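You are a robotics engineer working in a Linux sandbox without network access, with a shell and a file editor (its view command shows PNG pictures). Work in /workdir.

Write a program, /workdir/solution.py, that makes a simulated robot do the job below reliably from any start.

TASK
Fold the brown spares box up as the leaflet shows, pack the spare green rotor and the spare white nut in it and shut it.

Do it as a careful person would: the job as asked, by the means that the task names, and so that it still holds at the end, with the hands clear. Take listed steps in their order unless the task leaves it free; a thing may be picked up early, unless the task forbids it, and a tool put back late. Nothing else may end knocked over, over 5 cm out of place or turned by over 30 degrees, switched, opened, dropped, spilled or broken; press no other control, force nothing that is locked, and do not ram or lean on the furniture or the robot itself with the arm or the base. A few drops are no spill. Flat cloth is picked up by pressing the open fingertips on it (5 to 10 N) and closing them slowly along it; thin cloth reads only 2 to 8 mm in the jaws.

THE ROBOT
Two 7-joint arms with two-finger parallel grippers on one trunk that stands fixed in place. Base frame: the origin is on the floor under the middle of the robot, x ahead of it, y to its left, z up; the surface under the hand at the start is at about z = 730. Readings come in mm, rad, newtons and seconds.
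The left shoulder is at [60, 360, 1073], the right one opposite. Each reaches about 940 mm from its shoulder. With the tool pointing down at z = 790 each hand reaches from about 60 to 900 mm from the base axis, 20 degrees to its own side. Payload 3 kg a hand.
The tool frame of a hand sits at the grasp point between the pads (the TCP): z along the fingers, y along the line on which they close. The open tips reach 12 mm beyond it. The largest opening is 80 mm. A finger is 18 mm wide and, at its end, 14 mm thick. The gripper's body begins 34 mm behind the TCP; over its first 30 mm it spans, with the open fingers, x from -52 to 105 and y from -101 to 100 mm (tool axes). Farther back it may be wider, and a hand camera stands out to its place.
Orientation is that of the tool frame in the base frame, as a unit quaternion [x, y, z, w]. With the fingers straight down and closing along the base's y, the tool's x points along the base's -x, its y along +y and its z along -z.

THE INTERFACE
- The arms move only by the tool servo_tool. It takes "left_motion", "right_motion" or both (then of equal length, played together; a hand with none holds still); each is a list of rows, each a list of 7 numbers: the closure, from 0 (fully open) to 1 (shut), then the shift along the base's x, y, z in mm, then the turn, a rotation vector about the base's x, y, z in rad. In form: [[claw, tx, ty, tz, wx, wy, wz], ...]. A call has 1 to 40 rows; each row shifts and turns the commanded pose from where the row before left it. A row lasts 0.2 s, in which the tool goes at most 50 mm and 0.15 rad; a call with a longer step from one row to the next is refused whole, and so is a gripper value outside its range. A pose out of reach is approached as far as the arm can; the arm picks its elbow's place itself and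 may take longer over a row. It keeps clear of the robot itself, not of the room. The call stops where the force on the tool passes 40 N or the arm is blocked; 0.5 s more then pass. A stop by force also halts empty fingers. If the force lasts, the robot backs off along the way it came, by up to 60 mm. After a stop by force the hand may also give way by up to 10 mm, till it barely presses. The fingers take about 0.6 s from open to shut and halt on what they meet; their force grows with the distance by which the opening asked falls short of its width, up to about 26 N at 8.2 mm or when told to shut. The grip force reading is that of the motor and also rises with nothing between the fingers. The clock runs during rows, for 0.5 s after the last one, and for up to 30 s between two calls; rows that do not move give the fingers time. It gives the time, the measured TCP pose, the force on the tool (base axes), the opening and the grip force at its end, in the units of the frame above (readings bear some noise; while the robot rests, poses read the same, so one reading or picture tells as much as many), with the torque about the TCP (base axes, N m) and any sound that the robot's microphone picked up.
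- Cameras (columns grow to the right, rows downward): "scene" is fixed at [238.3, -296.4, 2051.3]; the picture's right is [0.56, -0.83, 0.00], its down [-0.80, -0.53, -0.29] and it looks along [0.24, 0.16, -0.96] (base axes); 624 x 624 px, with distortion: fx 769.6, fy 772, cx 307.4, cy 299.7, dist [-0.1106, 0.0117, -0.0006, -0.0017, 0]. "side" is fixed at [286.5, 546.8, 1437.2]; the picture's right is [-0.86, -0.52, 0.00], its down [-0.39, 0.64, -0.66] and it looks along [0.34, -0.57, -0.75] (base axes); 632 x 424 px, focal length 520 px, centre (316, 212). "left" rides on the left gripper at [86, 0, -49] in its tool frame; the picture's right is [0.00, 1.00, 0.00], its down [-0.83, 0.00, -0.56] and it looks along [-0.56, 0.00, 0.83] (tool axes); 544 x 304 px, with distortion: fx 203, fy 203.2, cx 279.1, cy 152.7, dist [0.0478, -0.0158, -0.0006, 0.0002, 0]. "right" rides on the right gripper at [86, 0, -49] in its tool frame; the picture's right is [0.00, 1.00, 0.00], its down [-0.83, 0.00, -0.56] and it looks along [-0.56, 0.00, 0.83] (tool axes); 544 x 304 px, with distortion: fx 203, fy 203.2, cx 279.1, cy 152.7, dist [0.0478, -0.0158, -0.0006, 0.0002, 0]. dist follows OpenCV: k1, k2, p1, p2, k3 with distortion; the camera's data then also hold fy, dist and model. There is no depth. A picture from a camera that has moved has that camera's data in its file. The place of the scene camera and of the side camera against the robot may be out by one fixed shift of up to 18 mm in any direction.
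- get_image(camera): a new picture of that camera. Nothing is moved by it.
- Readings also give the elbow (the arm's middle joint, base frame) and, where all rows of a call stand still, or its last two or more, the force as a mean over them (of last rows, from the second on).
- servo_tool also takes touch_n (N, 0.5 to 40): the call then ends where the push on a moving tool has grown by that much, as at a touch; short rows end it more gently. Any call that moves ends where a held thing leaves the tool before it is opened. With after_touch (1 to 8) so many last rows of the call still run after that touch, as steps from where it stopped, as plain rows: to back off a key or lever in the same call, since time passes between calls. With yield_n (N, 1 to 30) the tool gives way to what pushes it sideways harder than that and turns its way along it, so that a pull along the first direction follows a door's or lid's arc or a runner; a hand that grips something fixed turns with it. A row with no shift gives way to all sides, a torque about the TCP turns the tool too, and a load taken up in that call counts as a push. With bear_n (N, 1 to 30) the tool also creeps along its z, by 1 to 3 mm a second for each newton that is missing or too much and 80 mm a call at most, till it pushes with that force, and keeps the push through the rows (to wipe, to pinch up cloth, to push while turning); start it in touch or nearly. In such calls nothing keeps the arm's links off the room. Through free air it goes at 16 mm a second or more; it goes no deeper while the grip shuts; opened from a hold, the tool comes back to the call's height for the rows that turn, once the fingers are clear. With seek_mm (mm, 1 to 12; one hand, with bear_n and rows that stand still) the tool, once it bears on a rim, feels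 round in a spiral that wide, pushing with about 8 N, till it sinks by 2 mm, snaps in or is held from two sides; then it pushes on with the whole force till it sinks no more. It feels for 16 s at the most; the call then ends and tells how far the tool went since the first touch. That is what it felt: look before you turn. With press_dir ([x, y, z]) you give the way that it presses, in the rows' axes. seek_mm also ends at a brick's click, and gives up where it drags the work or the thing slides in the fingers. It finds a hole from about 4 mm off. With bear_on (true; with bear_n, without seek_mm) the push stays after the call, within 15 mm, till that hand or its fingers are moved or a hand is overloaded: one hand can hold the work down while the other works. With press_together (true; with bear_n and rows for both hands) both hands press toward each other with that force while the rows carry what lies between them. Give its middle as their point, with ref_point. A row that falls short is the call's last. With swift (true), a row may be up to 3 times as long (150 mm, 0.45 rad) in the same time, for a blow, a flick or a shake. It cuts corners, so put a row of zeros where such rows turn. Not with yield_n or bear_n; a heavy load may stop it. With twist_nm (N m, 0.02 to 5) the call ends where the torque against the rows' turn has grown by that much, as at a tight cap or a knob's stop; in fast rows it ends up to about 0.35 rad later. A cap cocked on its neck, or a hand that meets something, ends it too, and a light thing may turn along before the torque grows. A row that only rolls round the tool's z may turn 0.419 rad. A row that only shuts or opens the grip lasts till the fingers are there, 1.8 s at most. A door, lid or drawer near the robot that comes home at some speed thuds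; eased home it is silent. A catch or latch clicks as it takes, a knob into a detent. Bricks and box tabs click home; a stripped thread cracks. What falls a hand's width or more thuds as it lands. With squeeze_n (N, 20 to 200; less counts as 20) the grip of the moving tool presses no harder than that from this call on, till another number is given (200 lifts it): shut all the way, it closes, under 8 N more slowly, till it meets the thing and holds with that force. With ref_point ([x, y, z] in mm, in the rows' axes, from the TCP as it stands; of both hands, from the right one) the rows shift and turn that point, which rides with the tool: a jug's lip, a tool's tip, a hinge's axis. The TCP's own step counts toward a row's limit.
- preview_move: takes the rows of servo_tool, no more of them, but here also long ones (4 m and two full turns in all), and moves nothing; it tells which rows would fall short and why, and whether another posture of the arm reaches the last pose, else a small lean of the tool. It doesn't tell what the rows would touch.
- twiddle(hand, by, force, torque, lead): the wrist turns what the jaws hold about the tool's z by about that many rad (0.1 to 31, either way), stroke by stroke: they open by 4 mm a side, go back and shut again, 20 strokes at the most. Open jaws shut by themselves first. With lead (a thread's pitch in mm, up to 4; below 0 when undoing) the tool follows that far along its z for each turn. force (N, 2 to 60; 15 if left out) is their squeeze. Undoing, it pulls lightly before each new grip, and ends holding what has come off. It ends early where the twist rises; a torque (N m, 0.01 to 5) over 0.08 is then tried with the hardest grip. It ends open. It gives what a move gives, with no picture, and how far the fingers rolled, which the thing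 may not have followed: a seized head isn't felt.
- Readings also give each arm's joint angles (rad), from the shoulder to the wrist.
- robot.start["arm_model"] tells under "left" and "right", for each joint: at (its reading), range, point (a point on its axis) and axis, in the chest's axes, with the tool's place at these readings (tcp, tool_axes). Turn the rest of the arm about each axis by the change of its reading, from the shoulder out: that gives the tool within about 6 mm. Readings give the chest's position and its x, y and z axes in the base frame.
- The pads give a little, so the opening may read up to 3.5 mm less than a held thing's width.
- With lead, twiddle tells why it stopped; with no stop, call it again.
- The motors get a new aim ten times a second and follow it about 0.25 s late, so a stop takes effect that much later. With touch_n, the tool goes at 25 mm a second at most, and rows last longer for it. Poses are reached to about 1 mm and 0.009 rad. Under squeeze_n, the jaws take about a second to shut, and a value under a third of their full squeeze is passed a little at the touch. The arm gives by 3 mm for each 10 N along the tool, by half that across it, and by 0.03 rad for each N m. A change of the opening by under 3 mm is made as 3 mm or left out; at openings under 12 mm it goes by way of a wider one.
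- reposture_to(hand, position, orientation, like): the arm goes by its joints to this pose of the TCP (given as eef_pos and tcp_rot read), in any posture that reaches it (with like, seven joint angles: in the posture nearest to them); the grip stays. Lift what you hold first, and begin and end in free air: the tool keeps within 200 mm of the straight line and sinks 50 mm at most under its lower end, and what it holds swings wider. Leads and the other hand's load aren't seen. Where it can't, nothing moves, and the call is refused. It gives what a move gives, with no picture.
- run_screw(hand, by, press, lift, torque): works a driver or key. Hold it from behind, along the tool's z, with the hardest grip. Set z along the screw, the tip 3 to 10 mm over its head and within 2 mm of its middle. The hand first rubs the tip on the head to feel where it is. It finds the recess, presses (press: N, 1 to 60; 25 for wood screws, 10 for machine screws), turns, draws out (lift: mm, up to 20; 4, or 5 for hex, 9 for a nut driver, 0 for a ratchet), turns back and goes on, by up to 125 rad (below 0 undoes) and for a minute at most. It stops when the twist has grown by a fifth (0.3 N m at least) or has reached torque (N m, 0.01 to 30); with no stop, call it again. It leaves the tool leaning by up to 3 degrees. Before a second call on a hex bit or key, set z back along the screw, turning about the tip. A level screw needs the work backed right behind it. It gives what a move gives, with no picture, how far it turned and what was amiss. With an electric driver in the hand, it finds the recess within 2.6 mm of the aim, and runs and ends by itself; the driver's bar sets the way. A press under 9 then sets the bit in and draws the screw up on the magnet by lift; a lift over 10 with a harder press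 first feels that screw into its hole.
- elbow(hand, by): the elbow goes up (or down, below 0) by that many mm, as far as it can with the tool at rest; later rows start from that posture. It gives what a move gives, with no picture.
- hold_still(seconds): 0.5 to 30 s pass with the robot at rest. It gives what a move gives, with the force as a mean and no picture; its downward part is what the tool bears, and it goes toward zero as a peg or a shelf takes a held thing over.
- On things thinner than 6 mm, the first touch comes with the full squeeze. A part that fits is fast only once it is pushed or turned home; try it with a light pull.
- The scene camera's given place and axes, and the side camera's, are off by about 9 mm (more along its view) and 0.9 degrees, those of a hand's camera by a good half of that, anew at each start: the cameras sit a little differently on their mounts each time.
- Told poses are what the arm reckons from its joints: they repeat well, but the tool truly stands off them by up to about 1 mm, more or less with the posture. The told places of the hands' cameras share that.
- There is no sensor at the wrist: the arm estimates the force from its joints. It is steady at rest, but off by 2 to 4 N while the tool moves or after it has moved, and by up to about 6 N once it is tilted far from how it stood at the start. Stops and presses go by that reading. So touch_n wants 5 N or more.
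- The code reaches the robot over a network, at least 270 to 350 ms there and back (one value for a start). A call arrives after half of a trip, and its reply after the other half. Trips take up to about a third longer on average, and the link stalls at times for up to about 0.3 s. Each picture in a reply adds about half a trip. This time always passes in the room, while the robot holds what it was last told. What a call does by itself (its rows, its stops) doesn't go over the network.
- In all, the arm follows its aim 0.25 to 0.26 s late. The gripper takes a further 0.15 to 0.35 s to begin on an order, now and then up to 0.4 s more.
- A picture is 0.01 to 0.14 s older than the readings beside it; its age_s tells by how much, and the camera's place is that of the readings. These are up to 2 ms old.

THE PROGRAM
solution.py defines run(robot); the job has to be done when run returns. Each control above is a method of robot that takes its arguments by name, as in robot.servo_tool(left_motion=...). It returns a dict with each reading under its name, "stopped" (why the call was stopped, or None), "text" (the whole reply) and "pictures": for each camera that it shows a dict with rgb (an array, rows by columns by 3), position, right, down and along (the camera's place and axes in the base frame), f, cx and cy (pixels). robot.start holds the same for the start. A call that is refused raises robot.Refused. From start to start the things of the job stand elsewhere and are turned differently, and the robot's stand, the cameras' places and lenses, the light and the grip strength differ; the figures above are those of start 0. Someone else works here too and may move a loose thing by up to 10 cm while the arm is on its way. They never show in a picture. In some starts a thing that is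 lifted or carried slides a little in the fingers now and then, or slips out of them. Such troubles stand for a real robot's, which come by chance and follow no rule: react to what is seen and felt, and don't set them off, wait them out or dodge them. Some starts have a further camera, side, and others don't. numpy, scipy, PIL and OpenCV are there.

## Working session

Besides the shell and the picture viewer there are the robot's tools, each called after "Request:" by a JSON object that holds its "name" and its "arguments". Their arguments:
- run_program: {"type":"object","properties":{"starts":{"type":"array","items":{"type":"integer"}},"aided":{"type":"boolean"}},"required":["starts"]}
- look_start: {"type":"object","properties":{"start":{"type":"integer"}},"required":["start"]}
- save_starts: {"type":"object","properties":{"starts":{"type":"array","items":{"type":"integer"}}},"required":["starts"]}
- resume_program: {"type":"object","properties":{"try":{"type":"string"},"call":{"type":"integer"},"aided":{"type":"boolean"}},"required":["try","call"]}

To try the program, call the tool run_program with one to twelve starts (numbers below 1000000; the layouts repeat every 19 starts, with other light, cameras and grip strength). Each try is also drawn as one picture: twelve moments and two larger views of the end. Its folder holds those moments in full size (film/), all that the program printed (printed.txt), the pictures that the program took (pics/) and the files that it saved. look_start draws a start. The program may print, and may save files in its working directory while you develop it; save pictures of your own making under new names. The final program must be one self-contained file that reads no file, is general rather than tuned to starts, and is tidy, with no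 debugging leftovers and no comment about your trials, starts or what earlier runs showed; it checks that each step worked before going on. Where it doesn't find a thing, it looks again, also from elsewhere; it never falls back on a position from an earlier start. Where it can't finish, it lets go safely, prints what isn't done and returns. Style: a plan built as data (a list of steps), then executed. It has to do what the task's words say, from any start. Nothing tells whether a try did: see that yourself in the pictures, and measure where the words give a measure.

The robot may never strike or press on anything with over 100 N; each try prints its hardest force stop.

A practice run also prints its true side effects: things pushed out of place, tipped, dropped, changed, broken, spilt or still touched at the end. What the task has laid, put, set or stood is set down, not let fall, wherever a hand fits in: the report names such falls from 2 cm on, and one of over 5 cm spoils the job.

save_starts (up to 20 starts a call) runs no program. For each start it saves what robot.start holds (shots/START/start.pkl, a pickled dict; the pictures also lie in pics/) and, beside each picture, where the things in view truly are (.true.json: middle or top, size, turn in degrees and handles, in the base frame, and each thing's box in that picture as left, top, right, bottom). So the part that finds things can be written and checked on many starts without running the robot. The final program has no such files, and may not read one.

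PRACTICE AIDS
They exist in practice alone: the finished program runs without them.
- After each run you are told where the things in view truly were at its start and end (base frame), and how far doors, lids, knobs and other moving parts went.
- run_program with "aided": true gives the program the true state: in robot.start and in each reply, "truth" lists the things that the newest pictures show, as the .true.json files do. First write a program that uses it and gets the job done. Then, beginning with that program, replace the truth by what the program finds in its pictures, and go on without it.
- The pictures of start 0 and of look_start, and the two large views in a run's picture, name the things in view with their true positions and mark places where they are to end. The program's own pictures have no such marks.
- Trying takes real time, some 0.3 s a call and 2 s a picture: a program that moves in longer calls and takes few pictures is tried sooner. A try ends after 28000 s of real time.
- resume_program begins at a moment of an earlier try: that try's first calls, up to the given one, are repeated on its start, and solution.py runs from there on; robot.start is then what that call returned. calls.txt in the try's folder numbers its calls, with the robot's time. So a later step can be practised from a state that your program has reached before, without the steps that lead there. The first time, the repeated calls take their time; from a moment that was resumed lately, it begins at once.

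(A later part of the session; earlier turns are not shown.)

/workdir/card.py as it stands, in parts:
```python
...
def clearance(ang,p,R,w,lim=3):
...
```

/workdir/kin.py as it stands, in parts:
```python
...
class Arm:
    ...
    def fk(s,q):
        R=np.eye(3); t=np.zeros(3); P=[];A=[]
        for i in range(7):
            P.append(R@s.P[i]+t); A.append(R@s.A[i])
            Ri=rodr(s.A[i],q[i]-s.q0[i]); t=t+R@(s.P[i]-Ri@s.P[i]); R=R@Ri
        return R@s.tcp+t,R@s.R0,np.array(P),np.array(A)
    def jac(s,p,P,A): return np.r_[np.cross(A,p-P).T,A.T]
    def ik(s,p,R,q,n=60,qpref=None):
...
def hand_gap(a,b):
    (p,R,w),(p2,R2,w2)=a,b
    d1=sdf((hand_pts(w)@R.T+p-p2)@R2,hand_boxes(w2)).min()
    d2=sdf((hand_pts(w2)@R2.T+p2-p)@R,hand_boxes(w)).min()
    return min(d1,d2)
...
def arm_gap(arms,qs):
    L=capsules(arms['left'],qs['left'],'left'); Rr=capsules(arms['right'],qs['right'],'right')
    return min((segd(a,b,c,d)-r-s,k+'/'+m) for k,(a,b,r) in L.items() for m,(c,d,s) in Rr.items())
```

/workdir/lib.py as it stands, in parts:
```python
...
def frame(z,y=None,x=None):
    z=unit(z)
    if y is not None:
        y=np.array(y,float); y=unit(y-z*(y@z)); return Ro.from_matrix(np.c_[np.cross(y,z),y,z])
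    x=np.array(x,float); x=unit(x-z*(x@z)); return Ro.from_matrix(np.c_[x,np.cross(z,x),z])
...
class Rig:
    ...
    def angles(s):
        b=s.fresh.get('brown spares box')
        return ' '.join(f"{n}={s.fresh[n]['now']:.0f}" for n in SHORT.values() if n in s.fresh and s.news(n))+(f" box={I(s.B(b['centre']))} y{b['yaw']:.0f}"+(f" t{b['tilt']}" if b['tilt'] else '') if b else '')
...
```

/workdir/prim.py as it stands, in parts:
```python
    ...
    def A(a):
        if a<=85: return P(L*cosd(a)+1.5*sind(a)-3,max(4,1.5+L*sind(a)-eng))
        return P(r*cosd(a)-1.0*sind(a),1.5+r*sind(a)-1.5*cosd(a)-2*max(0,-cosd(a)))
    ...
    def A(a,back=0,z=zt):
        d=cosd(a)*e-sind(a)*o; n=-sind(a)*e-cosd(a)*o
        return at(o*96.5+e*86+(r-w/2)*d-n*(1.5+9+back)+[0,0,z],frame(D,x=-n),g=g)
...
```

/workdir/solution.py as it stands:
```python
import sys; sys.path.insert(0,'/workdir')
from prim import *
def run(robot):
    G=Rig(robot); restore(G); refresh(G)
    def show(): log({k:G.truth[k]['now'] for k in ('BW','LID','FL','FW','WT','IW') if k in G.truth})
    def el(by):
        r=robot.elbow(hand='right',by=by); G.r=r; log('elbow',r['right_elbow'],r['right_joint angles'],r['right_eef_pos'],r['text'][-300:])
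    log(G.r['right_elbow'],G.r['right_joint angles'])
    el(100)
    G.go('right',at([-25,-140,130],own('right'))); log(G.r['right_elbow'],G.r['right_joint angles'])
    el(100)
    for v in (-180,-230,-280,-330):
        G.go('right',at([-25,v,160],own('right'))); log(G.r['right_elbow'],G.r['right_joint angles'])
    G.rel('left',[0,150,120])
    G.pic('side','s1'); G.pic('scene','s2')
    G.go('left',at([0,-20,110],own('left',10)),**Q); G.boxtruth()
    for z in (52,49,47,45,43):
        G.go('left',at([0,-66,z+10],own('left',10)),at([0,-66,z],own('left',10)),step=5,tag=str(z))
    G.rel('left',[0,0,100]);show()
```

```bash
mkdir -p /workdir/src && cd /workdir/src && cat > a_head.py <<'E'
"""Fold the brown spares box, pack the rotor and the nut in it and shut it.

One hand pins the card while the other lifts a panel and bends it well past its place, so that it springs back
to about where it belongs. After every step both hand cameras look at the box, and a hinged model of the blank
is fitted to its outline: that gives the pose for the next step and tells whether the last one worked.

Box frame (mm): origin on the table under the middle of the base, u away from the robot, v toward the lid, z up.
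Angles are in degrees; a panel that lies flat with its parent is at 0.
"""
import re
from collections import namedtuple

import cv2
import numpy as np
from scipy.spatial.transform import Rotation

HANDS = ('left', 'right')
OUTWARD = {'left': 1, 'right': -1}
FAR, NEAR = 1, -1
END = {FAR: 'far', NEAR: 'near'}
TABLE_Z = 730.0
TIP, TIP_HALF_WIDTH, FINGER = 11.7, 9.0, 14.0
CARD = 3.0


class Trouble(Exception):
    """A step can't go on as planned."""


def sin(degrees):
    return np.sin(np.radians(degrees))


def cos(degrees):
    return np.cos(np.radians(degrees))


def turn(axis, degrees):
    return Rotation.from_euler(axis, degrees, degrees=True)


def between(corners, parts):
    """The corners of a path with each leg cut into so many parts, without the first corner."""
    return [point for a, b in zip(corners, corners[1:]) for point in np.linspace(a, b, parts + 1)[1:]]


# ---------------------------------------------------------------------------------------------- the blank

Panel = namedtuple('Panel', 'parent hinge outward outline')


def blank_panels():
    """The die cut, parents before their children."""
    def strip(half, start, end):
        return [(-half, start), (half, start), (half, end), (-half, end)]

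    panels = {
        'base': Panel(None, (0, 0), (1, 0), strip(96.5, -89, 89)),
        'front wall': Panel('base', (0, -89), (0, -1), strip(97.5, -89, -137)),
        'wall top': Panel('front wall', (0, -137), (0, -1), strip(96, -137, -144)),
        'inner wall': Panel('wall top', (0, -144), (0, -1), strip(94, -144, -191)),
        'back wall': Panel('base', (0, 89), (0, 1), strip(97, 89, 137)),
        'lid': Panel('back wall', (0, 137), (0, 1), strip(92, 137, 305.6)),
        'flap': Panel('lid', (0, 305.6), (0, 1), [(-88, 305.6), (88, 305.6), (76, 346), (-76, 346)]),
    }
    for s, end in END.items():
        for name, parent, hinge, outward, outline in (
                ('side', 'base', (96.5, 0), (s, 0), [(96.5, -86), (145, -86), (145, 86), (96.5, 86)]),
                ('front ear', f'{end} side', (120, -86), (0, -1),
                 [(99.5, -86), (99.5, -146.5), (132, -146.5), (143, -127), (143, -86)]),
                ('back ear', f'{end} side', (120, 86), (0, 1), [(99.5, 86), (143, 86), (143, 141.5), (99.5, 141.5)]),
                ('wing', 'lid', (92, 220), (s, 0),
                 [(92, 143), (108, 151), (124, 168), (133, 188), (133, 283), (92, 298)])):
            panels[f'{end} {name}'] = Panel(parent, (s * hinge[0], hinge[1]), outward, [(s * u, v) for u, v in outline])
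    return panels


PANELS = blank_panels()
HINGES = [name for name in PANELS if name != 'base']


class Box:
    """Where the box stands and how far each panel is folded."""

    def __init__(self, x, y, yaw, angles=None):
        self.x, self.y, self.yaw = x, y, yaw
        self.angles = {**dict.fromkeys(HINGES, 0.0), **(angles or {})}

    @property
    def origin(self):
        return np.array([self.x, self.y, TABLE_Z])

    def to_base(self, points):
        return self.origin + turn('z', self.yaw).apply(points)

    def from_base(self, points):
        return turn('z', -self.yaw).apply(np.asarray(points) - self.origin)


def front_chain(wall, top, inner, along):
    """(v, z) on the outer face of the inner wall, so far along it, for these three folds."""
    point, heading = np.array([-89, CARD / 2]), 0
    for fold, length in ((wall, 48), (top, 7), (inner, along)):
        heading += fold
        point = point + length * np.array([-cos(heading), sin(heading)])
    return point - CARD / 2 * np.array([sin(heading), cos(heading)])


def lid_chain(wall, lid, along, off=0.0):
    """(v, z) so far along the lid and so far off its middle plane to the outside."""
    heading = wall + lid
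    return np.array([89 + 48 * cos(wall) + along * cos(heading) + off * sin(heading),
                     CARD / 2 + 48 * sin(wall) + along * sin(heading) - off * cos(heading)])


E
cat > b_arms.py <<'E'
# ----------------------------------------------------------------------------------------------- the arms

Pose = namedtuple('Pose', 'position rotation opening')


def tool(yaw=0, lean=0):
    """Fingers down. At yaw 0 the camera is toward the robot; a lean swings the tips toward +v."""
    return turn('x', lean) * turn('z', yaw) * turn('y', 180)


def own(hand, lean=0):
    """Jaws along u, with the camera, and the lean if any, to the hand's own side."""
    return tool(-90 * OUTWARD[hand], -OUTWARD[hand] * lean)


def tip(point, rotation, opening=0.0, at=(0, 0), depth=TIP):
    """The pose that puts a place on the finger tips (x and y in the tool frame) at this point."""
    return Pose(np.array(point, float) - rotation.apply([*at, depth]), rotation, opening)


def nose(rotation, heading, opening=0.0):
    """The place on the finger tips that comes first along a level heading."""
    x, y, _ = rotation.inv().apply([*heading, 0])
    return (np.sign(x) * TIP_HALF_WIDTH, 0) if abs(x) > abs(y) else (0, np.sign(y) * (FINGER + opening / 2))


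class Arms:
    """Plays paths of poses in the base frame and keeps the newest readings."""

    def __init__(self, robot):
        self.robot = robot
        self.reading = robot.start
        self.aim = {hand: self.pose(hand) for hand in HANDS}
        self.clicks = 0

    def pose(self, hand):
        return Pose(np.array(self.reading[f'{hand}_eef_pos'], float),
                    Rotation.from_quat(self.reading[f'{hand}_tcp_rot']), self.opening(hand))

    def opening(self, hand):
        return float(np.clip(self.reading[f'{hand}_gripper_width'], 0, 80))

    def force(self, hand):
        return np.array(self.reading[f'{hand}_force'], float)

    def play(self, paths, step=45.0, swing=0.13, **options):
        """Move along the paths (of equal length) in rows of at most so many mm and rad."""
        stations = self.stations(paths, step, swing)
        while stations:
            batch = stations[:40]
            rows = {f'{hand}_motion': self.rows(self.aim[hand], [s[hand] for s in batch]) for hand in paths}
            self.take(self.robot.servo_tool(**rows, **options))
            stopped = self.reading['stopped']
            if not stopped and 'out of reach' not in self.reading['text']:
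                self.aim.update(batch[-1])
                stations = stations[40:]
                continue
            row = re.search(r'row (\d+)', stopped or '')
            reached = min(int(row.group(1)), len(batch)) if row else len(batch)
            before = {**self.aim, **batch[reached - 1]}
            for hand in HANDS if stopped else paths:
                self.aim[hand] = self.pose(hand)._replace(opening=before[hand].opening)
            if not stopped or 'left the tool' not in stopped or options.get('squeeze_n'):
                raise Trouble(stopped or 'a pose is out of reach')
            stations = [{**before, **station} for station in stations[reached - 1:]]
            return self.play({hand: [s[hand] for s in stations] for hand in HANDS}, step, swing, **options)

    def stations(self, paths, step, swing):
        """Cut the paths into rows; each station holds the poses at the end of one row."""
        stations, last = [], {hand: self.aim[hand] for hand in paths}
        for poses in zip(*paths.values()):
            goal = dict(zip(paths, poses))
            legs = {hand: self.leg(last[hand], goal[hand]) for hand in paths}
            parts = max(max(np.linalg.norm(shift) / step, np.linalg.norm(spin) / swing) for shift, spin in legs.values())
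            parts = max(1, int(np.ceil(parts - 1e-6)))
            for share in np.arange(1, parts + 1) / parts:
                stations.append({hand: Pose(last[hand].position + share * shift,
                                            Rotation.from_rotvec(share * spin) * last[hand].rotation, goal[hand].opening)
                                 for hand, (shift, spin) in legs.items()})
            last = goal
        return stations

    @staticmethod
    def leg(start, goal):
        return goal.position - start.position, (goal.rotation * start.rotation.inv()).as_rotvec()

    def rows(self, start, poses):
        return [[float(1 - goal.opening / 80), *map(float, np.concatenate(self.leg(last, goal)))]
                for last, goal in zip([start] + poses, poses)]

    def take(self, reading):
        self.reading = reading
        self.clicks += ''.join(re.findall(r'heard:.*', reading['text'])).count('click')

    def tuck_elbows(self):
        """Raise an elbow that stands far out, where walls may be."""
        for hand in HANDS:
            if OUTWARD[hand] * self.reading[f'{hand}_elbow'][1] > 410:
                self.take(self.robot.elbow(hand=hand, by=60))

    def picture(self, camera):
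        return self.robot.get_image(camera=camera)['pictures'][camera]


E
cat > d_steps.py <<'E'
# ------------------------------------------------------------------------------------- moves about the box

class Job:
    """The arms, the eyes and what is known about the box; poses are given in the box frame."""

    def __init__(self, robot):
        self.arms = Arms(robot)
        self.eyes = Eyes()
        self.box = None
        self.home = None

    def go(self, hand, *poses, **options):
        self.go_both({hand: poses}, **options)

    def go_both(self, paths, **options):
        spin = turn('z', self.box.yaw)
        self.arms.play({hand: [Pose(self.box.to_base(p.position), spin * p.rotation, p.opening) for p in poses]
                        for hand, poses in paths.items()}, **options)

    def in_box_frame(self, pose):
        return Pose(self.box.from_base(pose.position), turn('z', -self.box.yaw) * pose.rotation, pose.opening)

    def aim(self, hand):
        return self.in_box_frame(self.arms.aim[hand])

    def felt(self, hand, at=(0, 0)):
        """Where a place on the finger tips is, by the arm's readings."""
        pose = self.in_box_frame(self.arms.pose(hand))
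        return pose.position + pose.rotation.apply([*at, TIP])

    def route(self, hand, goal, cruise=120):
        """Straight up, across and down to the goal."""
        start = self.aim(hand)
        return [raised(start, cruise), raised(goal, cruise), goal]

    def pin(self, hand, point, rotation, opening=80.0, at=(0, 0), force=25.0):
        """Press the finger tips on the card and leave them there."""
        def pose(rise):
            return tip(np.add(point, (0, 0, rise)), rotation, opening, at)
        self.go(hand, *self.route(hand, pose(8)))
        idle = self.arms.force(hand)[2]
        inward = self.box.from_base([60, 360 * OUTWARD[hand], TABLE_Z + point[2]]) - point
        give = np.array([0, 0, -1]) + 0.3 * inward / np.linalg.norm(inward)
        depth, missing = 0.0, force
        while missing > 4 and depth < 16:
            depth += min(missing / 2.6, 10)
            self.go(hand, pose(0)._replace(position=pose(0).position + depth * give), step=5)
            missing = force - (self.arms.force(hand)[2] - idle)
        if missing > force / 2 or abs(self.felt(hand, at)[2] - point[2]) > 6:
            raise Trouble('the card is not where the hand was to hold it')

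    def stand_back(self, cruise=120):
        """Lift both hands off and take them to where their cameras see the whole box."""
        self.go_both({hand: [raised(self.aim(hand), cruise)] for hand in HANDS})
        self.arms.tuck_elbows()
        views = {hand: tip((0, v, 240), own(hand), 80) for hand, v in (('left', 300), ('right', -150))}
        self.go_both({hand: [raised(self.aim(hand), 200)._replace(rotation=own(hand)), views[hand]] for hand in HANDS})

    def look(self, expected=None):
        self.box = self.eyes.track([self.arms.picture(hand) for hand in HANDS], self.box, expected or {})


def raised(pose, z):
    return pose._replace(position=np.array([*pose.position[:2], max(pose.position[2], z)]))


def pause(pose, rows=4):
    return [pose] * rows


class Edge:
    """The free edge of a panel, worked by a shut hand; places are (distance out from the crease, height)."""

    def __init__(self, job, hand, crease, outward, length, rotation):
        self.job, self.hand, self.length, self.rotation = job, hand, length, rotation
        self.crease, self.outward = np.array(crease, float), np.array(outward, float)
        self.floor = 0.0

    def pose(self, out, z):
        return tip((*(self.crease + out * self.outward), z), self.rotation, at=nose(self.rotation, -self.outward))

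    def felt(self):
        place = self.job.felt(self.hand, nose(self.rotation, -self.outward))
        return (place[:2] - self.crease) @ self.outward, place[2]

    def go(self, *places, **options):
        self.job.go(self.hand, *[self.pose(*place) for place in places], **options)

    def engage(self):
        """Feel the card's height, skim the table up to the edge and press on it."""
        length = self.length
        self.job.go(self.hand, *self.job.route(self.hand, self.pose(length - 22, 9)))
        self.go((length - 22, 0.5), step=3)
        skim = self.felt()[1] - CARD + 0.7
        self.floor = skim + 1.2
        self.go((length - 22, 9), (length + 6, 9), (length + 6, self.floor), step=10)
        for _ in range(3):
            error = self.felt()[1] - skim
            if abs(error) < 0.25:
                break
            self.floor -= error
            self.go((length + 6, self.floor))
        self.go((length - 1, self.floor), (length - 7, self.floor + 0.5), step=3)
        return self.felt()[0] - length

    def pry(self, top=62):
        """Lift the flat panel by the friction on its edge; tells the angle that it then keeps."""
        self.crease = self.crease + self.outward * self.engage()
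        length = self.length
        self.go(*[((length - 5.5) * cos(a), self.floor + (length - 1.8) * sin(a)) for a in np.linspace(0, top, 9)], step=10)
        self.go((length + 10, length * sin(top)), step=20)
        return spring_back(top)

    def sweep(self, start, stop, dig):
        """Push the raised panel over from one angle to another, and let it come back."""
        length, reach = self.length, self.length - 7

        def place(a):
            if a <= 85:
                return length * cos(a) + 1.5 * sin(a) - 3, 1.5 + length * sin(a) - 7
            return reach * cos(a) - sin(a), 1.5 + reach * sin(a) - 1.5 * cos(a) - dig * max(0, -cos(a))
        self.go((length + 10, length + 10), (length + 8, place(start)[1]), step=20)
        self.go(*[place(a) for a in np.linspace(start, stop, int((stop - start) / 10) + 2)], step=10)
        self.go(*[place(a) for a in np.arange(stop, 88, -15)], (15, length - 3), (15, length + 30), step=14)

    def fold(self, start, stop, dig, rotation=None):
        if start < 22:
            start = self.pry()
        else:
            self.job.go(self.hand, *self.job.route(self.hand, self.pose(self.length + 10, self.length + 10)))
        self.rotation = rotation or self.rotation
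        self.sweep(start, stop, dig)


def spring_back(angle):
    """The angle that a crease keeps after being bent this far."""
    return 0.575 * angle - 7


# ---------------------------------------------------------------------------------------------- the steps

def square_up(job):
    """Slide the blank, under both hands, to where it lies square and has room all round."""
    spots = {'left': np.array([0, 230, CARD]), 'right': np.array([0, -40, CARD])}
    goals = {hand: job.box.from_base(job.home.to_base(spots[hand])) for hand in HANDS}

    def poses(places, rise):
        return {hand: [tip(places[hand] + (0, 0, rise), turn('z', -job.box.yaw) * own(hand))] for hand in HANDS}
    job.go_both({hand: job.route(hand, above[0]) for hand, above in poses(spots, 8).items()})
    job.go_both(poses(spots, -7), step=5)
    job.go_both(poses(goals, -7), step=10)
    job.go_both(poses(goals, 20), step=10)
    job.box = Box(job.home.x, job.home.y, 0, job.box.angles)


def fold_side(job, s):
    if s == FAR:
        job.pin('left', (-45, 40, CARD), own('left', 15), at=(TIP_HALF_WIDTH, 0))
        edge = Edge(job, 'right', (96.5, -40), (1, 0), 48.5, own('right'))
    else:
        job.pin('right', (66, -30, CARD), tool(180))
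        edge = Edge(job, 'left', (-96.5, 45), (-1, 0), 48.5, own('left'))
    edge.fold(job.box.angles[f'{END[s]} side'], SIDE_STOP, dig=2)


SIDE_STOP = 168
EAR_SWING = [(142, 128), (115, 130), (95, 130), (78, 124), (64, 113), (55, 99), (52, 81)]


def swing_ear(job, hand, s, front, way, height):
    """Push an ear round with the shut fingers along a level way, and come back."""
    def pose(u, v, z=height):
        return tip((s * u, -v if front else v, z), own(hand))
    job.go(hand, *job.route(hand, pose(*way[0])))
    job.go(hand, *[pose(*place) for place in way[1:]], step=12)
    job.go(hand, *[pose(*place) for place in way[-2:4:-1]], pose(58, 125), pose(60, 132, 90), step=15)


def turn_front_ears(job):
    job.pin('left', (-17, 120, CARD), tool())
    for s in (NEAR, FAR):
        if job.box.angles[f'{END[s]} front ear'] < 40:
            swing_ear(job, 'right', s, True, EAR_SWING, 36)


def turn_back_ears(job):
    job.pin('right', (0, -86, 51), own('right', 10), force=17)
    for s in (NEAR, FAR):
        if job.box.angles[f'{END[s]} back ear'] < 75:
            swing_ear(job, 'left', s, False, EAR_SWING[:-1] + [(52, 73), (58, 55), (68, 50), (77, 50)], 34)


def roll_front_wall(job):
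    """Stand the front wall up, roll it over the ears and pinch the inner wall home."""
    hand, u, rotation, gap = 'right', 50, tool(180), 44
    ahead = nose(rotation, (0, 1))[1] / FINGER

    def outer(v, z, opening=gap):
        return tip((u, v, z), rotation, opening, nose(rotation, (0, 1), opening))

    def inner(v, z, opening=gap):
        return tip((u, v, z), rotation, opening, (0, ahead * opening / 2))

    def behind(wall, top, fold):
        place = front_chain(wall, top, fold, 49.5) - (0, 5) if wall + top + fold < 90 else front_chain(wall, top, fold, 44.5)
        return outer(*(place + 2 * np.array([cos(wall), -sin(wall)])))

    job.pin('left', (-17, 120, CARD), tool(), force=28)
    edge = Edge(job, hand, (u, -89), (0, -1), 105, rotation)
    found = edge.engage() + 105
    edge.go(*[(found + out, edge.floor + z) for out, z in ((-5.5, 0), (-5.5, 6), (-5.5, 13), (-6.5, 26), (-12, 42), (-19, 54))],
            step=10)
    edge.go((111, 54), (111, 8), step=15)
    job.go(hand, *pause(outer(-200, 3)), outer(-189, 2), outer(-188, 10), outer(-186, 20), step=6)
    job.go(hand, *[behind(*folds) for folds in ((15, 12, 10), (21, 19, 14), (28, 32, 14))], step=10)
    job.go(hand, *[behind(*folds) for folds in ((35, 44, 14), (48, 46, 14), (60, 46, 14))], step=10)
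    job.go(hand, *[behind(*folds) for folds in ((72, 46, 14), (80, 46, 14))], step=10)
    job.go(hand, *[behind(80, top, 14) for top in (58, 70, 84)], step=6)
    job.go(hand, inner(-55, 44), step=4)
    job.go(hand, inner(-55, 50.5), step=4)
    for _ in range(3):
        job.go(hand, inner(-47, 50.5), inner(-59, 50.5), step=4)
    job.go(hand, inner(-47, 50.5), step=4)
    job.go(hand, inner(-45, 50.5, 48), inner(-43, 50.5, 52), inner(-41, 50.5, 56), inner(-38, 50.5, 60), step=3)
    job.go(hand, inner(-40, 50, 60), inner(-41, 43, 60), inner(-43, 36, 57), step=4)
    job.go(hand, inner(-46, 29, 50), inner(-50, 22, 42), step=4)
    job.go(hand, inner(-53, 15, 39), inner(-56, 10, 36), inner(-61, 5.5, 30), inner(-68, 6, 22), inner(-75, 7.5, 13), step=3)
    job.go(hand, *pause(tip((u, -85.5, 8), rotation), 5))
    job.go(hand, *pause(tip((u, -85, 8), rotation, 24), 5), tip((u, -85, 70), rotation, 24))
    job.go(hand, *pause(tip((u, -84, 70), rotation)), tip((u, -84, 57), rotation))
    job.go(hand, tip((u, -84, 40), rotation), step=2)


def fold_wing(job, s):
    job.pin('right', (-15 * s, 170, CARD), own('right', 18), 70, at=(TIP_HALF_WIDTH, 0))
    edge = Edge(job, 'left', (92 * s, 268), (s, 0), 41, own('left'))
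    edge.fold(job.box.angles[f'{END[s]} wing'], 172, dig=4, rotation=own('left', 12))


def fold_flap(job):
    job.pin('right', (0, 170, CARD), own('right', 18), 70, at=(TIP_HALF_WIDTH, 0))
    edge = Edge(job, 'left', (0, 305.6), (0, 1), 40.4, tool())
    edge.fold(job.box.angles['flap'], 172, dig=4, rotation=own('left', 12))


def raise_back_wall(job):
    """Lead the lid up by its flap, held taut so that the back wall's crease takes the fold."""
    def pose(wall, lid, lean, opening=0.0, back=0.0):
        return tip((0, *lid_chain(wall, lid, 168.6)), tool(0, lean), opening, depth=26 + back)
    job.pin('right', (-96.5, -45, 49.5), own('right', 25), 0, at=(TIP_HALF_WIDTH, 0), force=22)
    start = (job.box.angles['back wall'], job.box.angles['lid'], 0)
    job.go('left', *job.route('left', pose(*start, 32), 170))
    job.go('left', *pause(pose(*start)), squeeze_n=20)
    way = [start, (10, 18, 10), (30, 20, 25), (50, 20, 35), (72, 20, 42)]
    job.go('left', *[pose(*p) for p in between(way, 4)], step=12, squeeze_n=20)
    job.go('left', *[pose(*p) for p in between([way[-1], (28, 15, 25)], 7)], step=15)
    job.go('left', *pause(pose(28, 15, 25, 56)), pose(28, 15, 25, 56, 60), step=15)


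def shut_lid(job):
    """Push the lid over from behind with one hand while the other holds the box and then tucks the flap in."""
    slant = own('right', 25)

    def pusher(wall, lid, along, off=CARD / 2):
        rotation = own('left', np.interp(wall + lid, (115, 150), (40, 18)))
        corner = TIP_HALF_WIDTH * abs(rotation.apply([1, 0, 0]) @ (0, sin(wall + lid), -cos(wall + lid)))
        return tip((30, *lid_chain(wall, lid, along, off + corner)), rotation)

    def tucker(v, z):
        return tip((-25, v, z), slant, at=(-TIP_HALF_WIDTH, 0))

    job.pin('right', (-25, -86, 51), slant, 0, at=(TIP_HALF_WIDTH, 0), force=20)
    wall, lid = job.box.angles['back wall'], job.box.angles['lid']
    job.go('left', tip((0, 340, 200), own('left', 20)), pusher(wall, lid, 195, 30), pusher(wall, lid, 150, 22))
    way = [(wall, lid, 150), (35, 20, 145), (50, 25, 138), (65, 30, 130), (80, 33, 125), (88, 35, 125)]
    job.go('left', *[pusher(*p) for p in between(way, 3)], step=14)
    job.go('right', tucker(-70, 66), tucker(-125, 66), step=10)
    job.go('left', *[pusher(90, a, 115) for a in (41, 45, 51, 55, 61, 65, 68, 72)], step=10)
    job.go('right', tucker(-72, 64), step=8)
    job.go_both({'left': [pusher(90, 76, 115), pusher(90, 80, 115)], 'right': [tucker(-73, 64), tucker(-77, 64)]}, step=5)
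    job.go('right', tucker(-108, 70), tucker(-115, 90), step=10)
    job.go('left', *[pusher(90, a, 115) for a in (84, 87, 90, 92)], step=5)
    job.go('left', raised(job.aim('left'), 90), step=5)


E
cat > dev.py <<'E'
# ---- development harness (never part of the final program)
import sys, pickle, traceback
sys.path.insert(0,'/workdir')
import kin, card
SH={'near side':'LS','far side':'RS','near front ear':'LF','far front ear':'RF','near back ear':'LB','far back ear':'RB','front wall':'FW','wall top':'WT','inner wall':'IW','back wall':'BW','lid':'LID','near wing':'LW','far wing':'RW','flap':'FL'}
TN={n:'brown spares box '+n.replace('near','left').replace('far','right').replace(' wing',' lid wing').replace('flap','lid flap') for n in SH}
def I(v): return ','.join(str(int(round(x))) for x in v)
def log(*a):
    with open('log.txt','a') as f: print(*a,file=f)
class Dev:
    truth={}; told={}; job=None; n=0; pics=[]
    arms={h:kin.Arm(pickle.load(open('/workdir/shots/0/start.pkl','rb')),h) for h in HANDS}
def note(r):
    for t in r.get('truth') or []: Dev.truth[t['name']]=t
def true_box():
    b=Dev.truth.get('brown spares box')
    if not b: return None
    yaw=[b['yaw']]
    for n,o in (('near side',90),('far side',-90),('front wall',180),('back wall',0)):
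        if TN[n] in Dev.truth:
            a=Dev.truth[TN[n]]['axis']; y=(np.degrees(np.arctan2(a[1],a[0]))-o+180)%360-180
            if abs(y-b['yaw'])<0.9: yaw.append(y)
    return Box(*b['centre'][:2],float(np.mean(yaw)),{n:Dev.truth[TN[n]]['now'] for n in SH if TN[n] in Dev.truth})
class Spy:
    def __init__(s,robot):
        s.r=robot; s.start=robot.start; s.Refused=getattr(robot,'Refused',Exception); note(robot.start)
    def get_image(s,camera):
        r=s.r.get_image(camera=camera); note(r); return r
    def elbow(s,**k):
        r=s.r.elbow(**k); note(r); log('  elbow',k,I(r[k['hand']+'_elbow'])); return r
    def hold_still(s,**k):
        r=s.r.hold_still(**k); note(r); return r
    def reposture_to(s,**k):
        r=s.r.reposture_to(**k); note(r); log('  reposture'); return r
    def servo_tool(s,**k):
        r=s.r.servo_tool(**k); note(r); job=Dev.job
        box=job.box or Box(0,0,0); o=''
        where=[f for f in traceback.extract_stack()[:-1] if f.name not in('go','go_both','play','<listcomp>')][-1]
        for h in HANDS:
            if h+'_motion' not in k: continue
            aim=job.arms.aim[h].position+np.sum(np.array(k[h+'_motion'])[:,1:4],0); p=np.array(r[h+'_eef_pos']); Z=turn('z',-box.yaw); w=r[h+'_gripper_width']
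            o+=f" {h[0].upper()} {I(box.from_base(p))} e {I(Z.apply(p-aim))} F {I(Z.apply(r[h+'_force']))}"+(f" w{w:.1f}" if 0.3<w<79 else '')
        extra=[l[:150] for l in r['text'].split('\n') if not l.startswith(('t:','left_','right_','chest ','left joints allow','stops so far','hardest press','right joints allow'))]
        t=true_box(); a=''
        if t:
            for n,v in t.angles.items():
                if abs(v-Dev.told.get(n,0))>=1.5: Dev.told[n]=v; a+=f' {SH[n]}={v:.0f}'
            d=box.from_base(t.origin)[:2]; b=Dev.truth['brown spares box']; st=f" box={I(d)} y{t.yaw-box.yaw:.0f}"+(f" t{b['tilt']}" if b['tilt'] else '')
            if job.box and (np.abs(d).max()>1.6 or abs(t.yaw-box.yaw)>0.9 or b['tilt']): a+=st
            for h in HANDS:
                c=card.clearance({SH[n]:v for n,v in t.angles.items()},t.from_base(r[h+'_eef_pos']),(turn('z',-t.yaw)*Rotation.from_quat(r[h+'_tcp_rot'])).as_matrix(),r[h+'_gripper_width'],0)
                a+=''.join(f" {h[0].upper()}:{n}{v:.0f}" for n,v in c.items() if not n.startswith(('tip','fing')))
        g,n=kin.arm_gap(Dev.arms,{h:r[h+'_joint angles'] for h in HANDS})
        if g<15: a+=f' GAP {n}{g:.0f}'
        for h in HANDS:
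            if abs(r[h+'_elbow'][1])>425: a+=f" ELBOW{r[h+'_elbow'][1]:.0f}"
        log(f"[{r['t']:.0f}] {where.name}",o,*extra,'|'+a)
        with open('data.pkl','ab') as f: pickle.dump(({k:v for k,v in r.items() if k not in('pictures','text')},{h+'':job.arms.aim[h].position for h in HANDS},where.name),f)
        return r
def keep(pics,tag,box=None):
    Dev.n+=1; t=true_box()
    pickle.dump(dict(pics=pics,tag=tag,truth=dict(Dev.truth),true=t and (t.x,t.y,t.yaw,t.angles),guess=box and (box.x,box.y,box.yaw,box.angles)),open(f'look{Dev.n:02d}.pkl','wb'))
E
cat > ../build.py <<'E'
import sys
parts=sys.argv[1:]
open('/workdir/solution.py','w').write(''.join(open(f'/workdir/src/{p}.py').read() for p in parts))
E
cat > x_aided.py <<'E'
class Eyes:
    def track(s,pics,box,expected):
        keep(pics,Dev.tag,box); return true_box()
SURVEY=[{'left':((340,210,1010),0),'right':((340,-150,1010),0)},{'left':((500,300,1010),-90),'right':((500,-250,1010),90)}]
def survey(job):
    pics=[]
    for view in SURVEY:
        job.arms.play({h:[Pose(np.array(p,float),tool(yaw),80)] for h,(p,yaw) in view.items()})
        pics+=[job.arms.picture(h) for h in HANDS]
    pics.append(job.arms.picture('scene'))
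    keep(pics,'survey'); job.box=true_box()
HOMES={(541,-29):(490,20),(505,-36):(490,20),(641,-45):(580,0)}
STEPS=[('square',square_up,()),('square',square_up,()),('far side',fold_side,(FAR,)),('near side',fold_side,(NEAR,)),('front ears',turn_front_ears,()),('front wall',roll_front_wall,()),
 ('back ears',turn_back_ears,()),('far wing',fold_wing,(FAR,)),('near wing',fold_wing,(NEAR,)),('flap',fold_flap,()),('back wall',raise_back_wall,()),('shut',shut_lid,())]
def play_steps(job,steps):
    for name,act,args in steps:
        log('==',name); Dev.tag=name
        try: act(job,*args)
        except Trouble as t: log('TROUBLE',t); job.stand_back(170); job.look(); return
        job.stand_back(); job.look()
        log('  ->',' '.join(f'{SH[n]}={v:.0f}' for n,v in job.box.angles.items() if abs(v)>2),f'at {job.box.x:.0f},{job.box.y:.0f} y{job.box.yaw:.1f} clicks {job.arms.clicks}')
E
cat > ../dry.py <<'E'
"""kinematic dry run of the steps: arm gap, hand gap, elbows, reach, hand-card clearance"""
import sys,pickle,numpy as np,traceback
sys.path.insert(0,'/workdir')
import kin,card
src=''.join(open(f'/workdir/src/{p}.py').read() for p in ('a_head','b_arms','d_steps','dev','x_aided'))
exec(compile(src,'sol','exec'))
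st=pickle.load(open('/workdir/shots/0/start.pkl','rb'))
class Fake:
    def __init__(s):
        s.start=st; s.A=Dev.arms; s.q={h:np.array(st[h+'_joint angles']) for h in HANDS}
        s.p={h:np.array(st[h+'_eef_pos'],float) for h in HANDS}; s.R={h:Rotation.from_quat(st[h+'_tcp_rot']) for h in HANDS}; s.w={h:80. for h in HANDS}; s.t=0; s.reset()
    def reset(s): s.worst={'gap':(999,''),'hand':(999,''),'reach':(0,''),'elbowR':(0,''),'elbowL':(0,''),'lim':(9,'')}
    def read(s):
        r={'t':s.t,'stopped':None,'text':''}
        for h in HANDS:
            r.update({h+'_eef_pos':s.p[h].copy(),h+'_tcp_rot':s.R[h].as_quat(),h+'_gripper_width':s.w[h],h+'_force':[0,0,0],h+'_finger_force':20,h+'_joint angles':s.q[h],h+'_elbow':s.A[h].fk(s.q[h])[2][3]})
        return r
    def elbow(s,**k): return s.read()
    def servo_tool(s,**k):
        f=[f for f in traceback.extract_stack()[:-1] if f.name not in('go','go_both','play','<listcomp>')][-1]; where=f.name
        hs=[h for h in HANDS if h+'_motion' in k]; n=len(k[hs[0]+'_motion']); s.t+=0.2*n+0.9
        def upd(key,v,low,note=''):
            if (v<s.worst[key][0]) if low else (v>s.worst[key][0]): s.worst[key]=(v,where+note)
        for i in range(n):
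            for h in hs:
                row=k[h+'_motion'][i]; s.p[h]=s.p[h]+row[1:4]; s.R[h]=Rotation.from_rotvec(row[4:])*s.R[h]; s.w[h]=80*(1-row[0])
                s.q[h],e=s.A[h].ik(s.p[h],s.R[h].as_matrix(),s.q[h],n=8); upd('reach',e,False,h[0])
                room=np.minimum(s.q[h]-s.A[h].lim[:,0],s.A[h].lim[:,1]-s.q[h]); upd('lim',room.min()*57,True,f'{h[0]}{room.argmin()+1}')
                upd('elbow'+h[0].upper(),abs(s.A[h].fk(s.q[h])[2][3][1]),False)
            if i%2==0 or i==n-1:
                g,nm=kin.arm_gap(s.A,s.q); upd('gap',g,True,':'+nm)
                if np.linalg.norm(s.p['left']-s.p['right'])<260: upd('hand',kin.hand_gap(*[(s.p[h],s.R[h].as_matrix(),s.w[h]) for h in HANDS]),True)
        return s.read()
def pin(self,hand,point,rotation,opening=80.,at=(0,0),force=25,**k):
    self.go(hand,*self.route(hand,tip(point,rotation,opening,at),**k))
Job.pin=pin
AFTER={'far side':{'far side':80},'near side':{'near side':80},'back wall':{'back wall':21,'lid':14}}
def dry(x,y,only=None):
    rob=Fake(); job=Job(rob); Dev.job=job; job.box=Box(x,y,0); job.home=Box(x,y,0); print('--- box',x,y)
    for view in SURVEY: job.arms.play({h:[Pose(np.array(p,float),tool(yaw),80)] for h,(p,yaw) in view.items()})
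    for name,act,args in [('survey',lambda j:0,())]+STEPS[1:]:
        if only and name not in only and name!='survey': continue
        t=rob.t
        act(job,*args); job.stand_back(); job.box.angles.update(AFTER.get(name,{}))
        w=rob.worst; o=''
        for k,lim,low in (('gap',25,1),('hand',12,1),('reach',2,0),('elbowR',410,0),('elbowL',480,0),('lim',5,1)):
            if (w[k][0]<lim if low else w[k][0]>lim): o+=f' {k} {w[k][0]:.0f} ({w[k][1]})'
        if o or '-v' in sys.argv: print(f'{name:11s} {rob.t-t:3.0f}s',o)
        rob.reset()
    print('total',int(rob.t))
if __name__=='__main__':
    only=[a for a in sys.argv[1:] if not a[0].isdigit() and a!='-v']
    for a in [a for a in sys.argv[1:] if a[0].isdigit()] or ['420,100','490,20','580,-20']: dry(*map(float,a.split(',')),only)
E
cd /workdir; time python3 dry.py -v 490,20; python3 dry.py 420,100 580,-20
```

```text
--- box 490.0 20.0
survey        3s 
square       10s 
far side     30s  gap -52 (sweep:knob/knob) hand 4 (sweep)
near side    33s  gap -6 (stand_back:l6/knob) hand -4 (sweep)
front ears   27s  gap 20 (swing_ear:knob/knob)
front wall   66s  gap 24 (roll_front_wall:knob/knob) hand 3 (roll_front_wall)
back ears    27s  gap 2 (swing_ear:knob/knob)
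far wing     30s  gap -70 (stand_back:fork/l7)
near wing    30s  gap -74 (engage:knob/knob) lim 3 (engagel4)
flap         34s  gap -9 (stand_back:knob/knob)
back wall    28s  gap -31 (raise_back_wall:knob/fork)
shut         32s  gap -45 (shut_lid:knob/knob)
total 356
--- box 420.0 100.0
square       10s  elbowL 496 (stand_back)
far side     30s  gap 1 (stand_back:l6/knob) hand 4 (sweep) reach 97 (pinl) elbowL 538 (stand_back) lim 0 (pinl1)
near side    33s  gap 15 (stand_back:l6/knob) hand -4 (sweep) elbowL 675 (stand_back) lim 3 (engagel4)
front ears   27s  elbowL 673 (pin)
front wall   66s  hand 3 (roll_front_wall) elbowL 673 (pin)
back ears    27s  reach 5 (swing_earl) elbowL 678 (swing_ear) lim 0 (swing_earl4)
far wing     30s  gap 0 (stand_back:knob/l6) elbowL 674 (sweep)
near wing    30s  reach 77 (sweepl) elbowL 666 (engage) lim 0 (engagel4)
flap         34s  elbowL 680 (sweep)
back wall    28s  gap -38 (raise_back_wall:knob/fork) elbowL 650 (stand_back)
shut         32s  elbowL 684 (shut_lid)
total 357
--- box 580.0 -20.0
far side     30s  gap -34 (stand_back:l6/knob) hand 4 (sweep)
near side    33s  gap -25 (sweep:l6/knob) hand -4 (sweep)
front ears   27s  gap 9 (swing_ear:knob/knob)
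front wall   66s  gap 12 (roll_front_wall:knob/knob) hand 3 (roll_front_wall)
back ears    27s  gap -3 (swing_ear:knob/knob)
far wing     30s  gap -63 (stand_back:fork/l7)
near wing    30s  gap -36 (sweep:knob/knob)
flap         34s  gap -14 (stand_back:knob/knob)
back wall    28s  gap -34 (raise_back_wall:knob/fork)
shut         32s  gap -35 (shut_lid:knob/knob)
total 356
real	0m5.664s
user	0m5.421s
sys	0m0.151s
```

```bash
cd /workdir; cat > my/reach.py <<'E'
import sys,pickle,numpy as np; sys.path.insert(0,'/workdir')
from kin import *
from lib import tool,own if False else tool
E
cat > my/reach.py <<'E'
import sys,pickle,numpy as np; sys.path.insert(0,'/workdir')
from kin import *
from prim import tool,own
np.set_printoptions(precision=0,suppress=True,linewidth=200)
st=pickle.load(open('/workdir/shots/0/start.pkl','rb')); A=Arm(st,'left')
def swivel(A,q,p,R,d):
    pc,Rc,P,Ax=A.fk(q); J=A.jac(pc,P,Ax); J[3:]*=300; n=np.linalg.svd(J)[2][-1]
    if (A.fk(q+1e-3*n)[2][3]-P[3])[1]*d<0: n=-n
    return A.ik(p,R,q+0.05*n,n=3)
q=np.array(st['left_joint angles'])
for x,y in ((450,300),(380,300),(340,300),(300,300),(260,300),(340,370),(300,370),(300,230),(260,230),(260,140)):
    p=np.array([x,y,745.]); R=own('left').as_matrix()
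    q1,e=A.ik(np.array([450,300,745.]),R,q); q1,e=A.ik(p,R,q1,n=200)
    print(x,y,int(np.hypot(x-60,y-360)),'err',int(e),'q',np.degrees(q1),'elbow',A.fk(q1)[2][3])
print(np.degrees(A.lim).T)
E
python3 my/reach.py; python3 - <<'E'
import pickle,numpy as np
np.set_printoptions(precision=0,suppress=True,linewidth=200)
with open('/workdir/runs/055_start0/data.pkl','rb') as f:
    i=0
    while True:
        try: r,c,t=pickle.load(f)
        except EOFError: break
        i+=1
        if i%3==0: print(t[:10].ljust(10),np.array(r['left_eef_pos']),np.degrees(r['left_joint angles']),np.array(r['left_elbow']),np.array(r['right_elbow']))
E
```

```text
450 300 394 err 0 q [  1.  24.   3. 153. -20.   4. -66.] elbow [ 262.  352. 1329.]
380 300 325 err 0 q [ -3.  22.  -0. 158. -63.  -0. -31.] elbow [ 253.  370. 1336.]
340 300 286 err 0 q [ 22.  25. -25. 156. -96. -10.   5.] elbow [ 259.  318. 1328.]
300 300 247 err 0 q [ 45.  27. -42. 170. -59. -21. -26.] elbow [ 241.  260. 1326.]
260 300 208 err 40 q [ 52.  29. -43. 174. -47. -27. -35.] elbow [ 232.  234. 1320.]
340 370 280 err 0 q [ 19.  26. -35. 161. -80. -15. -24.] elbow [ 264.  340. 1327.]
300 370 240 err 0 q [ 29.  27. -42. 172. -56. -22. -46.] elbow [ 261.  313. 1326.]
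300 230 272 err 0 q [ 53.  27. -38. 163. -74. -17.   1.] elbow [ 221.  232. 1327.]
260 230 238 err 0 q [ 64.  27. -42. 172. -55. -22. -12.] elbow [ 196.  205. 1326.]
260 140 297 err 0 q [ 49.  19.  -3. 169.  -8.  -8. -36.] elbow [ 183.  225. 1344.]
[[-164.  -99. -164.    6. -164.  -33. -209.]
 [ 164.   99.  164.  174.  164.  179.  119.]]
hold       [423. 428. 962.] [ 42. -35. -56. 157. -37.  51. -73.] [  -1.  505. 1359.] [ 282. -342. 1312.]
LB         [427.  94. 778.] [ 68.  25. -26. 143.  36.  18. -82.] [ 168.  188. 1329.] [ 282. -342. 1312.]
RB a       [534. 118. 778.] [ 59.  33. -28. 127.  36.  27. -89.] [ 215.  179. 1297.] [ 282. -342. 1312.]
           [538. 154. 831.] [ 61.  25. -35. 132.  28.  31. -88.] [ 196.  215. 1332.] [ 282. -342. 1312.]
           [483. 350. 842.] [  53.   11.  -48.  151.   22.   23. -105.] [ 177.  305. 1373.] [ 299. -233. 1255.]
           [605. 283. 750.] [ -5.  36.  11. 124. -17.  22. -71.] [ 310.  367. 1283.] [ 322. -199. 1182.]
           [633. 282. 743.] [ -5.  39.  12. 117. -17.  25. -72.] [ 324.  367. 1266.] [ 322. -199. 1182.]
arc        [601. 283. 778.] [ -7.  31.  13. 126. -16.  24. -72.] [ 293.  369. 1302.] [ 323. -199. 1182.]
172        [548. 286. 750.] [-22.  34.  25. 136.  -6.  14. -86.] [ 292.  418. 1295.] [ 323. -199. 1182.]
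           [356. 287. 750.] [-14.  21.  10. 159. -82.   3. -13.] [ 247.  391. 1339.] [ 322. -199. 1182.]
           [327. 288. 743.] [ -13.   23.    9.  158. -101.    3.    5.] [ 255.  391. 1333.] [ 322. -199. 1182.]
off        [329. 290. 756.] [-14.  22.   3. 167. -62. -12. -42.] [ 249.  403. 1336.] [ 323. -199. 1182.]
free       [362. 290. 822.] [ -19.   -1.   37.  168.   53.   16. -125.] [ 131.  332. 1391.] [ 323. -199. 1182.]
           [481. 351. 745.] [-12.  26.   8. 147. -25.   8. -71.] [ 269.  393. 1322.] [ 323. -199. 1182.]
           [481. 379. 742.] [-16.  26.   8. 147. -26.   8. -74.] [ 268.  407. 1320.] [ 323. -199. 1182.]
arc        [481. 346. 777.] [-16.  20.  14. 149. -22.  12. -73.] [ 241.  393. 1343.] [ 322. -200. 1183.]
145        [480. 303. 761.] [-31.  27.  30. 149.  -8.   9. -87.] [ 258.  431. 1323.] [ 323. -200. 1183.]
```

```bash
cd /workdir; python3 - <<'E'
s=open('dry.py').read()
s=s.replace("class Fake:","""def swivel(A,q,p,R,d):
    pc,Rc,P,Ax=A.fk(q); J=A.jac(pc,P,Ax); J[3:]*=300; n=np.linalg.svd(J)[2][-1]
    if (A.fk(q+1e-3*n)[2][3]-P[3])[1]*d<0: n=-n
    return A.ik(p,R,q+0.06*n,n=2)[0]
import os
EL={'left':float(os.environ.get('EL',520)),'right':float(os.environ.get('ER',-400))}
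class Fake:
    def posture(s):
        for h in HANDS:
            for i in range(80):
                e=EL[h]-s.A[h].fk(s.q[h])[2][3][1]
                if abs(e)<8: break
                s.q[h]=swivel(s.A[h],s.q[h],s.p[h],s.R[h].as_matrix(),np.sign(e))""")
s=s.replace("g,nm=kin.arm_gap(s.A,s.q); upd","""g,nm=kin.arm_gap(s.A,s.q)
                for h in hs:
                    for j in range(12):
                        if g>8: break
                        q2={**s.q,h:swivel(s.A[h],s.q[h],s.p[h],s.R[h].as_matrix(),OUTWARD[h])}; g2,n2=kin.arm_gap(s.A,q2)
                        if g2<=g: break
                        s.q,g,nm=q2,g2,n2
                upd""")
s=s.replace("act(job,*args); job.stand_back();","act(job,*args); job.stand_back(); rob.posture();")
s=s.replace("('elbowL',480,0)","('elbowL',640,0)")
open('dry.py','w').write(s)
E
for e in 420 520 600; do echo EL $e; EL=$e python3 dry.py 490,20; done; python3 dry.py 430,100 580,-20
```

```text
EL 420
--- box 490.0 20.0
square       10s  elbowR 565 (stand_back)
far side     30s  gap 4 (sweep:knob/knob) hand 4 (sweep) elbowR 567 (stand_back) lim 3 (engager1)
near side    33s  hand -4 (sweep) elbowR 565 (stand_back)
front ears   27s  elbowR 551 (stand_back)
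front wall   66s  hand 3 (roll_front_wall) elbowR 550 (stand_back)
back ears    27s  gap 16 (swing_ear:knob/l7) elbowR 485 (stand_back)
far wing     30s  gap 18 (stand_back:knob/l6) reach 177 (stand_backr) elbowR 567 (stand_back) lim 0 (pinr1)
near wing    30s  reach 192 (stand_backr) elbowR 568 (stand_back) lim 0 (pinr1)
flap         34s  reach 184 (stand_backr) elbowR 568 (stand_back) lim 0 (pinr1)
back wall    28s  reach 77 (pinr) elbowR 461 (stand_back) lim 0 (pinr1)
shut         32s  elbowR 510 (stand_back) elbowL 642 (stand_back)
total 356
EL 520
--- box 490.0 20.0
square       10s  elbowR 565 (stand_back)
far side     30s  hand 4 (sweep) elbowR 567 (stand_back) lim 3 (engager1)
near side    33s  hand -4 (sweep) elbowR 565 (stand_back) elbowL 648 (stand_back)
front ears   27s  gap 8 (swing_ear:knob/l7) elbowR 551 (stand_back)
front wall   66s  hand 3 (roll_front_wall) elbowR 550 (stand_back)
back ears    27s  gap 8 (swing_ear:knob/l7) elbowR 485 (stand_back)
far wing     30s  reach 177 (stand_backr) elbowR 567 (stand_back) lim 0 (pinr1)
near wing    30s  reach 192 (stand_backr) elbowR 568 (stand_back) lim 0 (pinr1)
flap         34s  reach 184 (stand_backr) elbowR 568 (stand_back) lim 0 (pinr1)
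back wall    28s  reach 77 (pinr) elbowR 461 (stand_back) lim 0 (pinr1)
shut         32s  elbowR 510 (stand_back) elbowL 642 (stand_back)
total 356
EL 600
--- box 490.0 20.0
square       10s  elbowR 565 (stand_back)
far side     30s  hand 4 (sweep) elbowR 567 (stand_back) lim 3 (engager1)
near side    33s  hand -4 (sweep) elbowR 565 (stand_back) elbowL 648 (stand_back)
front ears   27s  elbowR 551 (stand_back)
front wall   66s  hand 3 (roll_front_wall) elbowR 550 (stand_back)
back ears    27s  elbowR 485 (stand_back)
far wing     30s  reach 177 (stand_backr) elbowR 567 (stand_back) lim 0 (pinr1)
near wing    30s  reach 192 (stand_backr) elbowR 568 (stand_back) lim 0 (pinr1)
flap         34s  reach 184 (stand_backr) elbowR 568 (stand_back) lim 0 (pinr1)
back wall    28s  reach 77 (pinr) elbowR 461 (stand_back) elbowL 662 (stand_back) lim 0 (pinr1)
shut         32s  elbowR 510 (stand_back) elbowL 680 (shut_lid)
total 356
--- box 430.0 100.0
square       10s  reach 11 (square_upl) elbowR 518 (stand_back) lim 3 (square_upr1)
far side     30s  hand 4 (sweep) reach 112 (pinl) elbowR 518 (stand_back) lim 0 (pinl1)
near side    33s  gap 17 (sweep:knob/knob) hand -4 (sweep) elbowR 518 (stand_back) lim 1 (pinr1)
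front ears   27s  gap -11 (swing_ear:knob/l7) elbowR 517 (stand_back)
front wall   66s  gap 24 (roll_front_wall:knob/l7) hand 3 (roll_front_wall) elbowR 517 (stand_back)
back ears    27s  gap -2 (swing_ear:knob/l7) elbowR 500 (stand_back) lim 1 (swing_earl4)
far wing     30s  reach 292 (stand_backr) elbowR 517 (stand_back) lim 0 (pinr1)
near wing    30s  reach 301 (stand_backr) elbowR 517 (stand_back) elbowL 658 (stand_back) lim 0 (pinr1)
flap         34s  reach 296 (stand_backr) elbowR 517 (stand_back) lim 0 (pinr1)
back wall    28s  gap 9 (raise_back_wall:knob/l7) reach 14 (pinr) elbowR 511 (stand_back) lim 1 (pinr1)
shut         32s  elbowR 518 (stand_back)
total 357
--- box 580.0 -20.0
far side     30s  gap 7 (stand_back:l6/knob) hand 4 (sweep) elbowR 521 (stand_back)
near side    33s  gap 10 (stand_back:l6/knob) hand -4 (sweep) elbowR 419 (pin)
front wall   66s  hand 3 (roll_front_wall) elbowR 494 (roll_front_wall)
back ears    27s  elbowR 415 (pin)
far wing     30s  gap 5 (stand_back:knob/l6)
back wall    28s  elbowR 420 (pin)
shut         32s  elbowR 478 (stand_back)
total 356
```

```bash
cd /workdir; sed -i "s/        rob.reset()/        if '-q' in sys.argv: print('     ',*[str(np.degrees(rob.q[h]).round())+str(rob.A[h].fk(rob.q[h])[2][3].round()) for h in HANDS])\n        rob.reset()/; s/and a!='-v'/and a[0]!='-'/" dry.py; sed -i "1a import numpy; numpy.set_printoptions(precision=0,suppress=True,linewidth=200)" dry.py; ER=-300 EL=500 python3 dry.py -q 490,20 square;  ER=-300 EL=500 python3 dry.py 490,20 430,100 580,-20
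```

```text
--- box 490.0 20.0
      [ 70. -28. -65. 145. -32.  52. -60.][  90.  495. 1369.] [-26.  -6.  54. 137.   6.  47. -66.][ 105. -308. 1392.]
      [ 72. -30. -66. 145. -34.  53. -59.][  92.  504. 1364.] [-39.  -8.  66. 137.  10.  47. -69.][  98. -294. 1391.]
total 18
--- box 490.0 20.0
far side     30s  gap 10 (stand_back:l6/knob) hand 4 (sweep)
near side    33s  gap -72 (sweep:l7/fork) hand -4 (sweep)
front ears   27s  gap -29 (swing_ear:knob/knob)
front wall   66s  gap -41 (roll_front_wall:knob/knob) hand 3 (roll_front_wall)
back ears    27s  gap 9 (swing_ear:knob/l7)
far wing     30s  gap 3 (stand_back:knob/l6)
flap         34s  gap 8 (engage:knob/l7)
back wall    28s  gap 9 (raise_back_wall:knob/fork)
shut         32s  elbowL 642 (stand_back)
total 356
--- box 430.0 100.0
far side     30s  gap 15 (stand_back:l6/knob) hand 4 (sweep) reach 103 (pinl) lim 0 (pinl1)
near side    33s  gap 8 (sweep:knob/knob) hand -4 (sweep) lim 3 (engagel4)
front ears   27s  gap -11 (swing_ear:knob/l7)
front wall   66s  gap 24 (roll_front_wall:knob/l7) hand 3 (roll_front_wall)
back ears    27s  gap 3 (swing_ear:knob/knob) lim 1 (swing_earl4)
far wing     30s  gap -64 (stand_back:fork/l7)
near wing    30s  reach 58 (engagel) elbowL 658 (stand_back) lim 0 (engagel4)
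flap         34s  gap 5 (sweep:knob/l6)
back wall    28s  gap 9 (raise_back_wall:knob/fork)
total 357
--- box 580.0 -20.0
far side     30s  gap -5 (stand_back:l6/knob) hand 4 (sweep) elbowR 439 (stand_back)
near side    33s  gap -56 (sweep:l6/knob) hand -4 (sweep)
front wall   66s  hand 3 (roll_front_wall)
back ears    27s  gap -8 (swing_ear:l7/knob)
far wing     30s  gap 2 (stand_back:knob/l6)
near wing    30s  gap 2 (stand_back:l6/knob)
back wall    28s  gap -3 (raise_back_wall:knob/fork)
shut         32s  gap 17 (stand_back:knob/knob)
total 356
```

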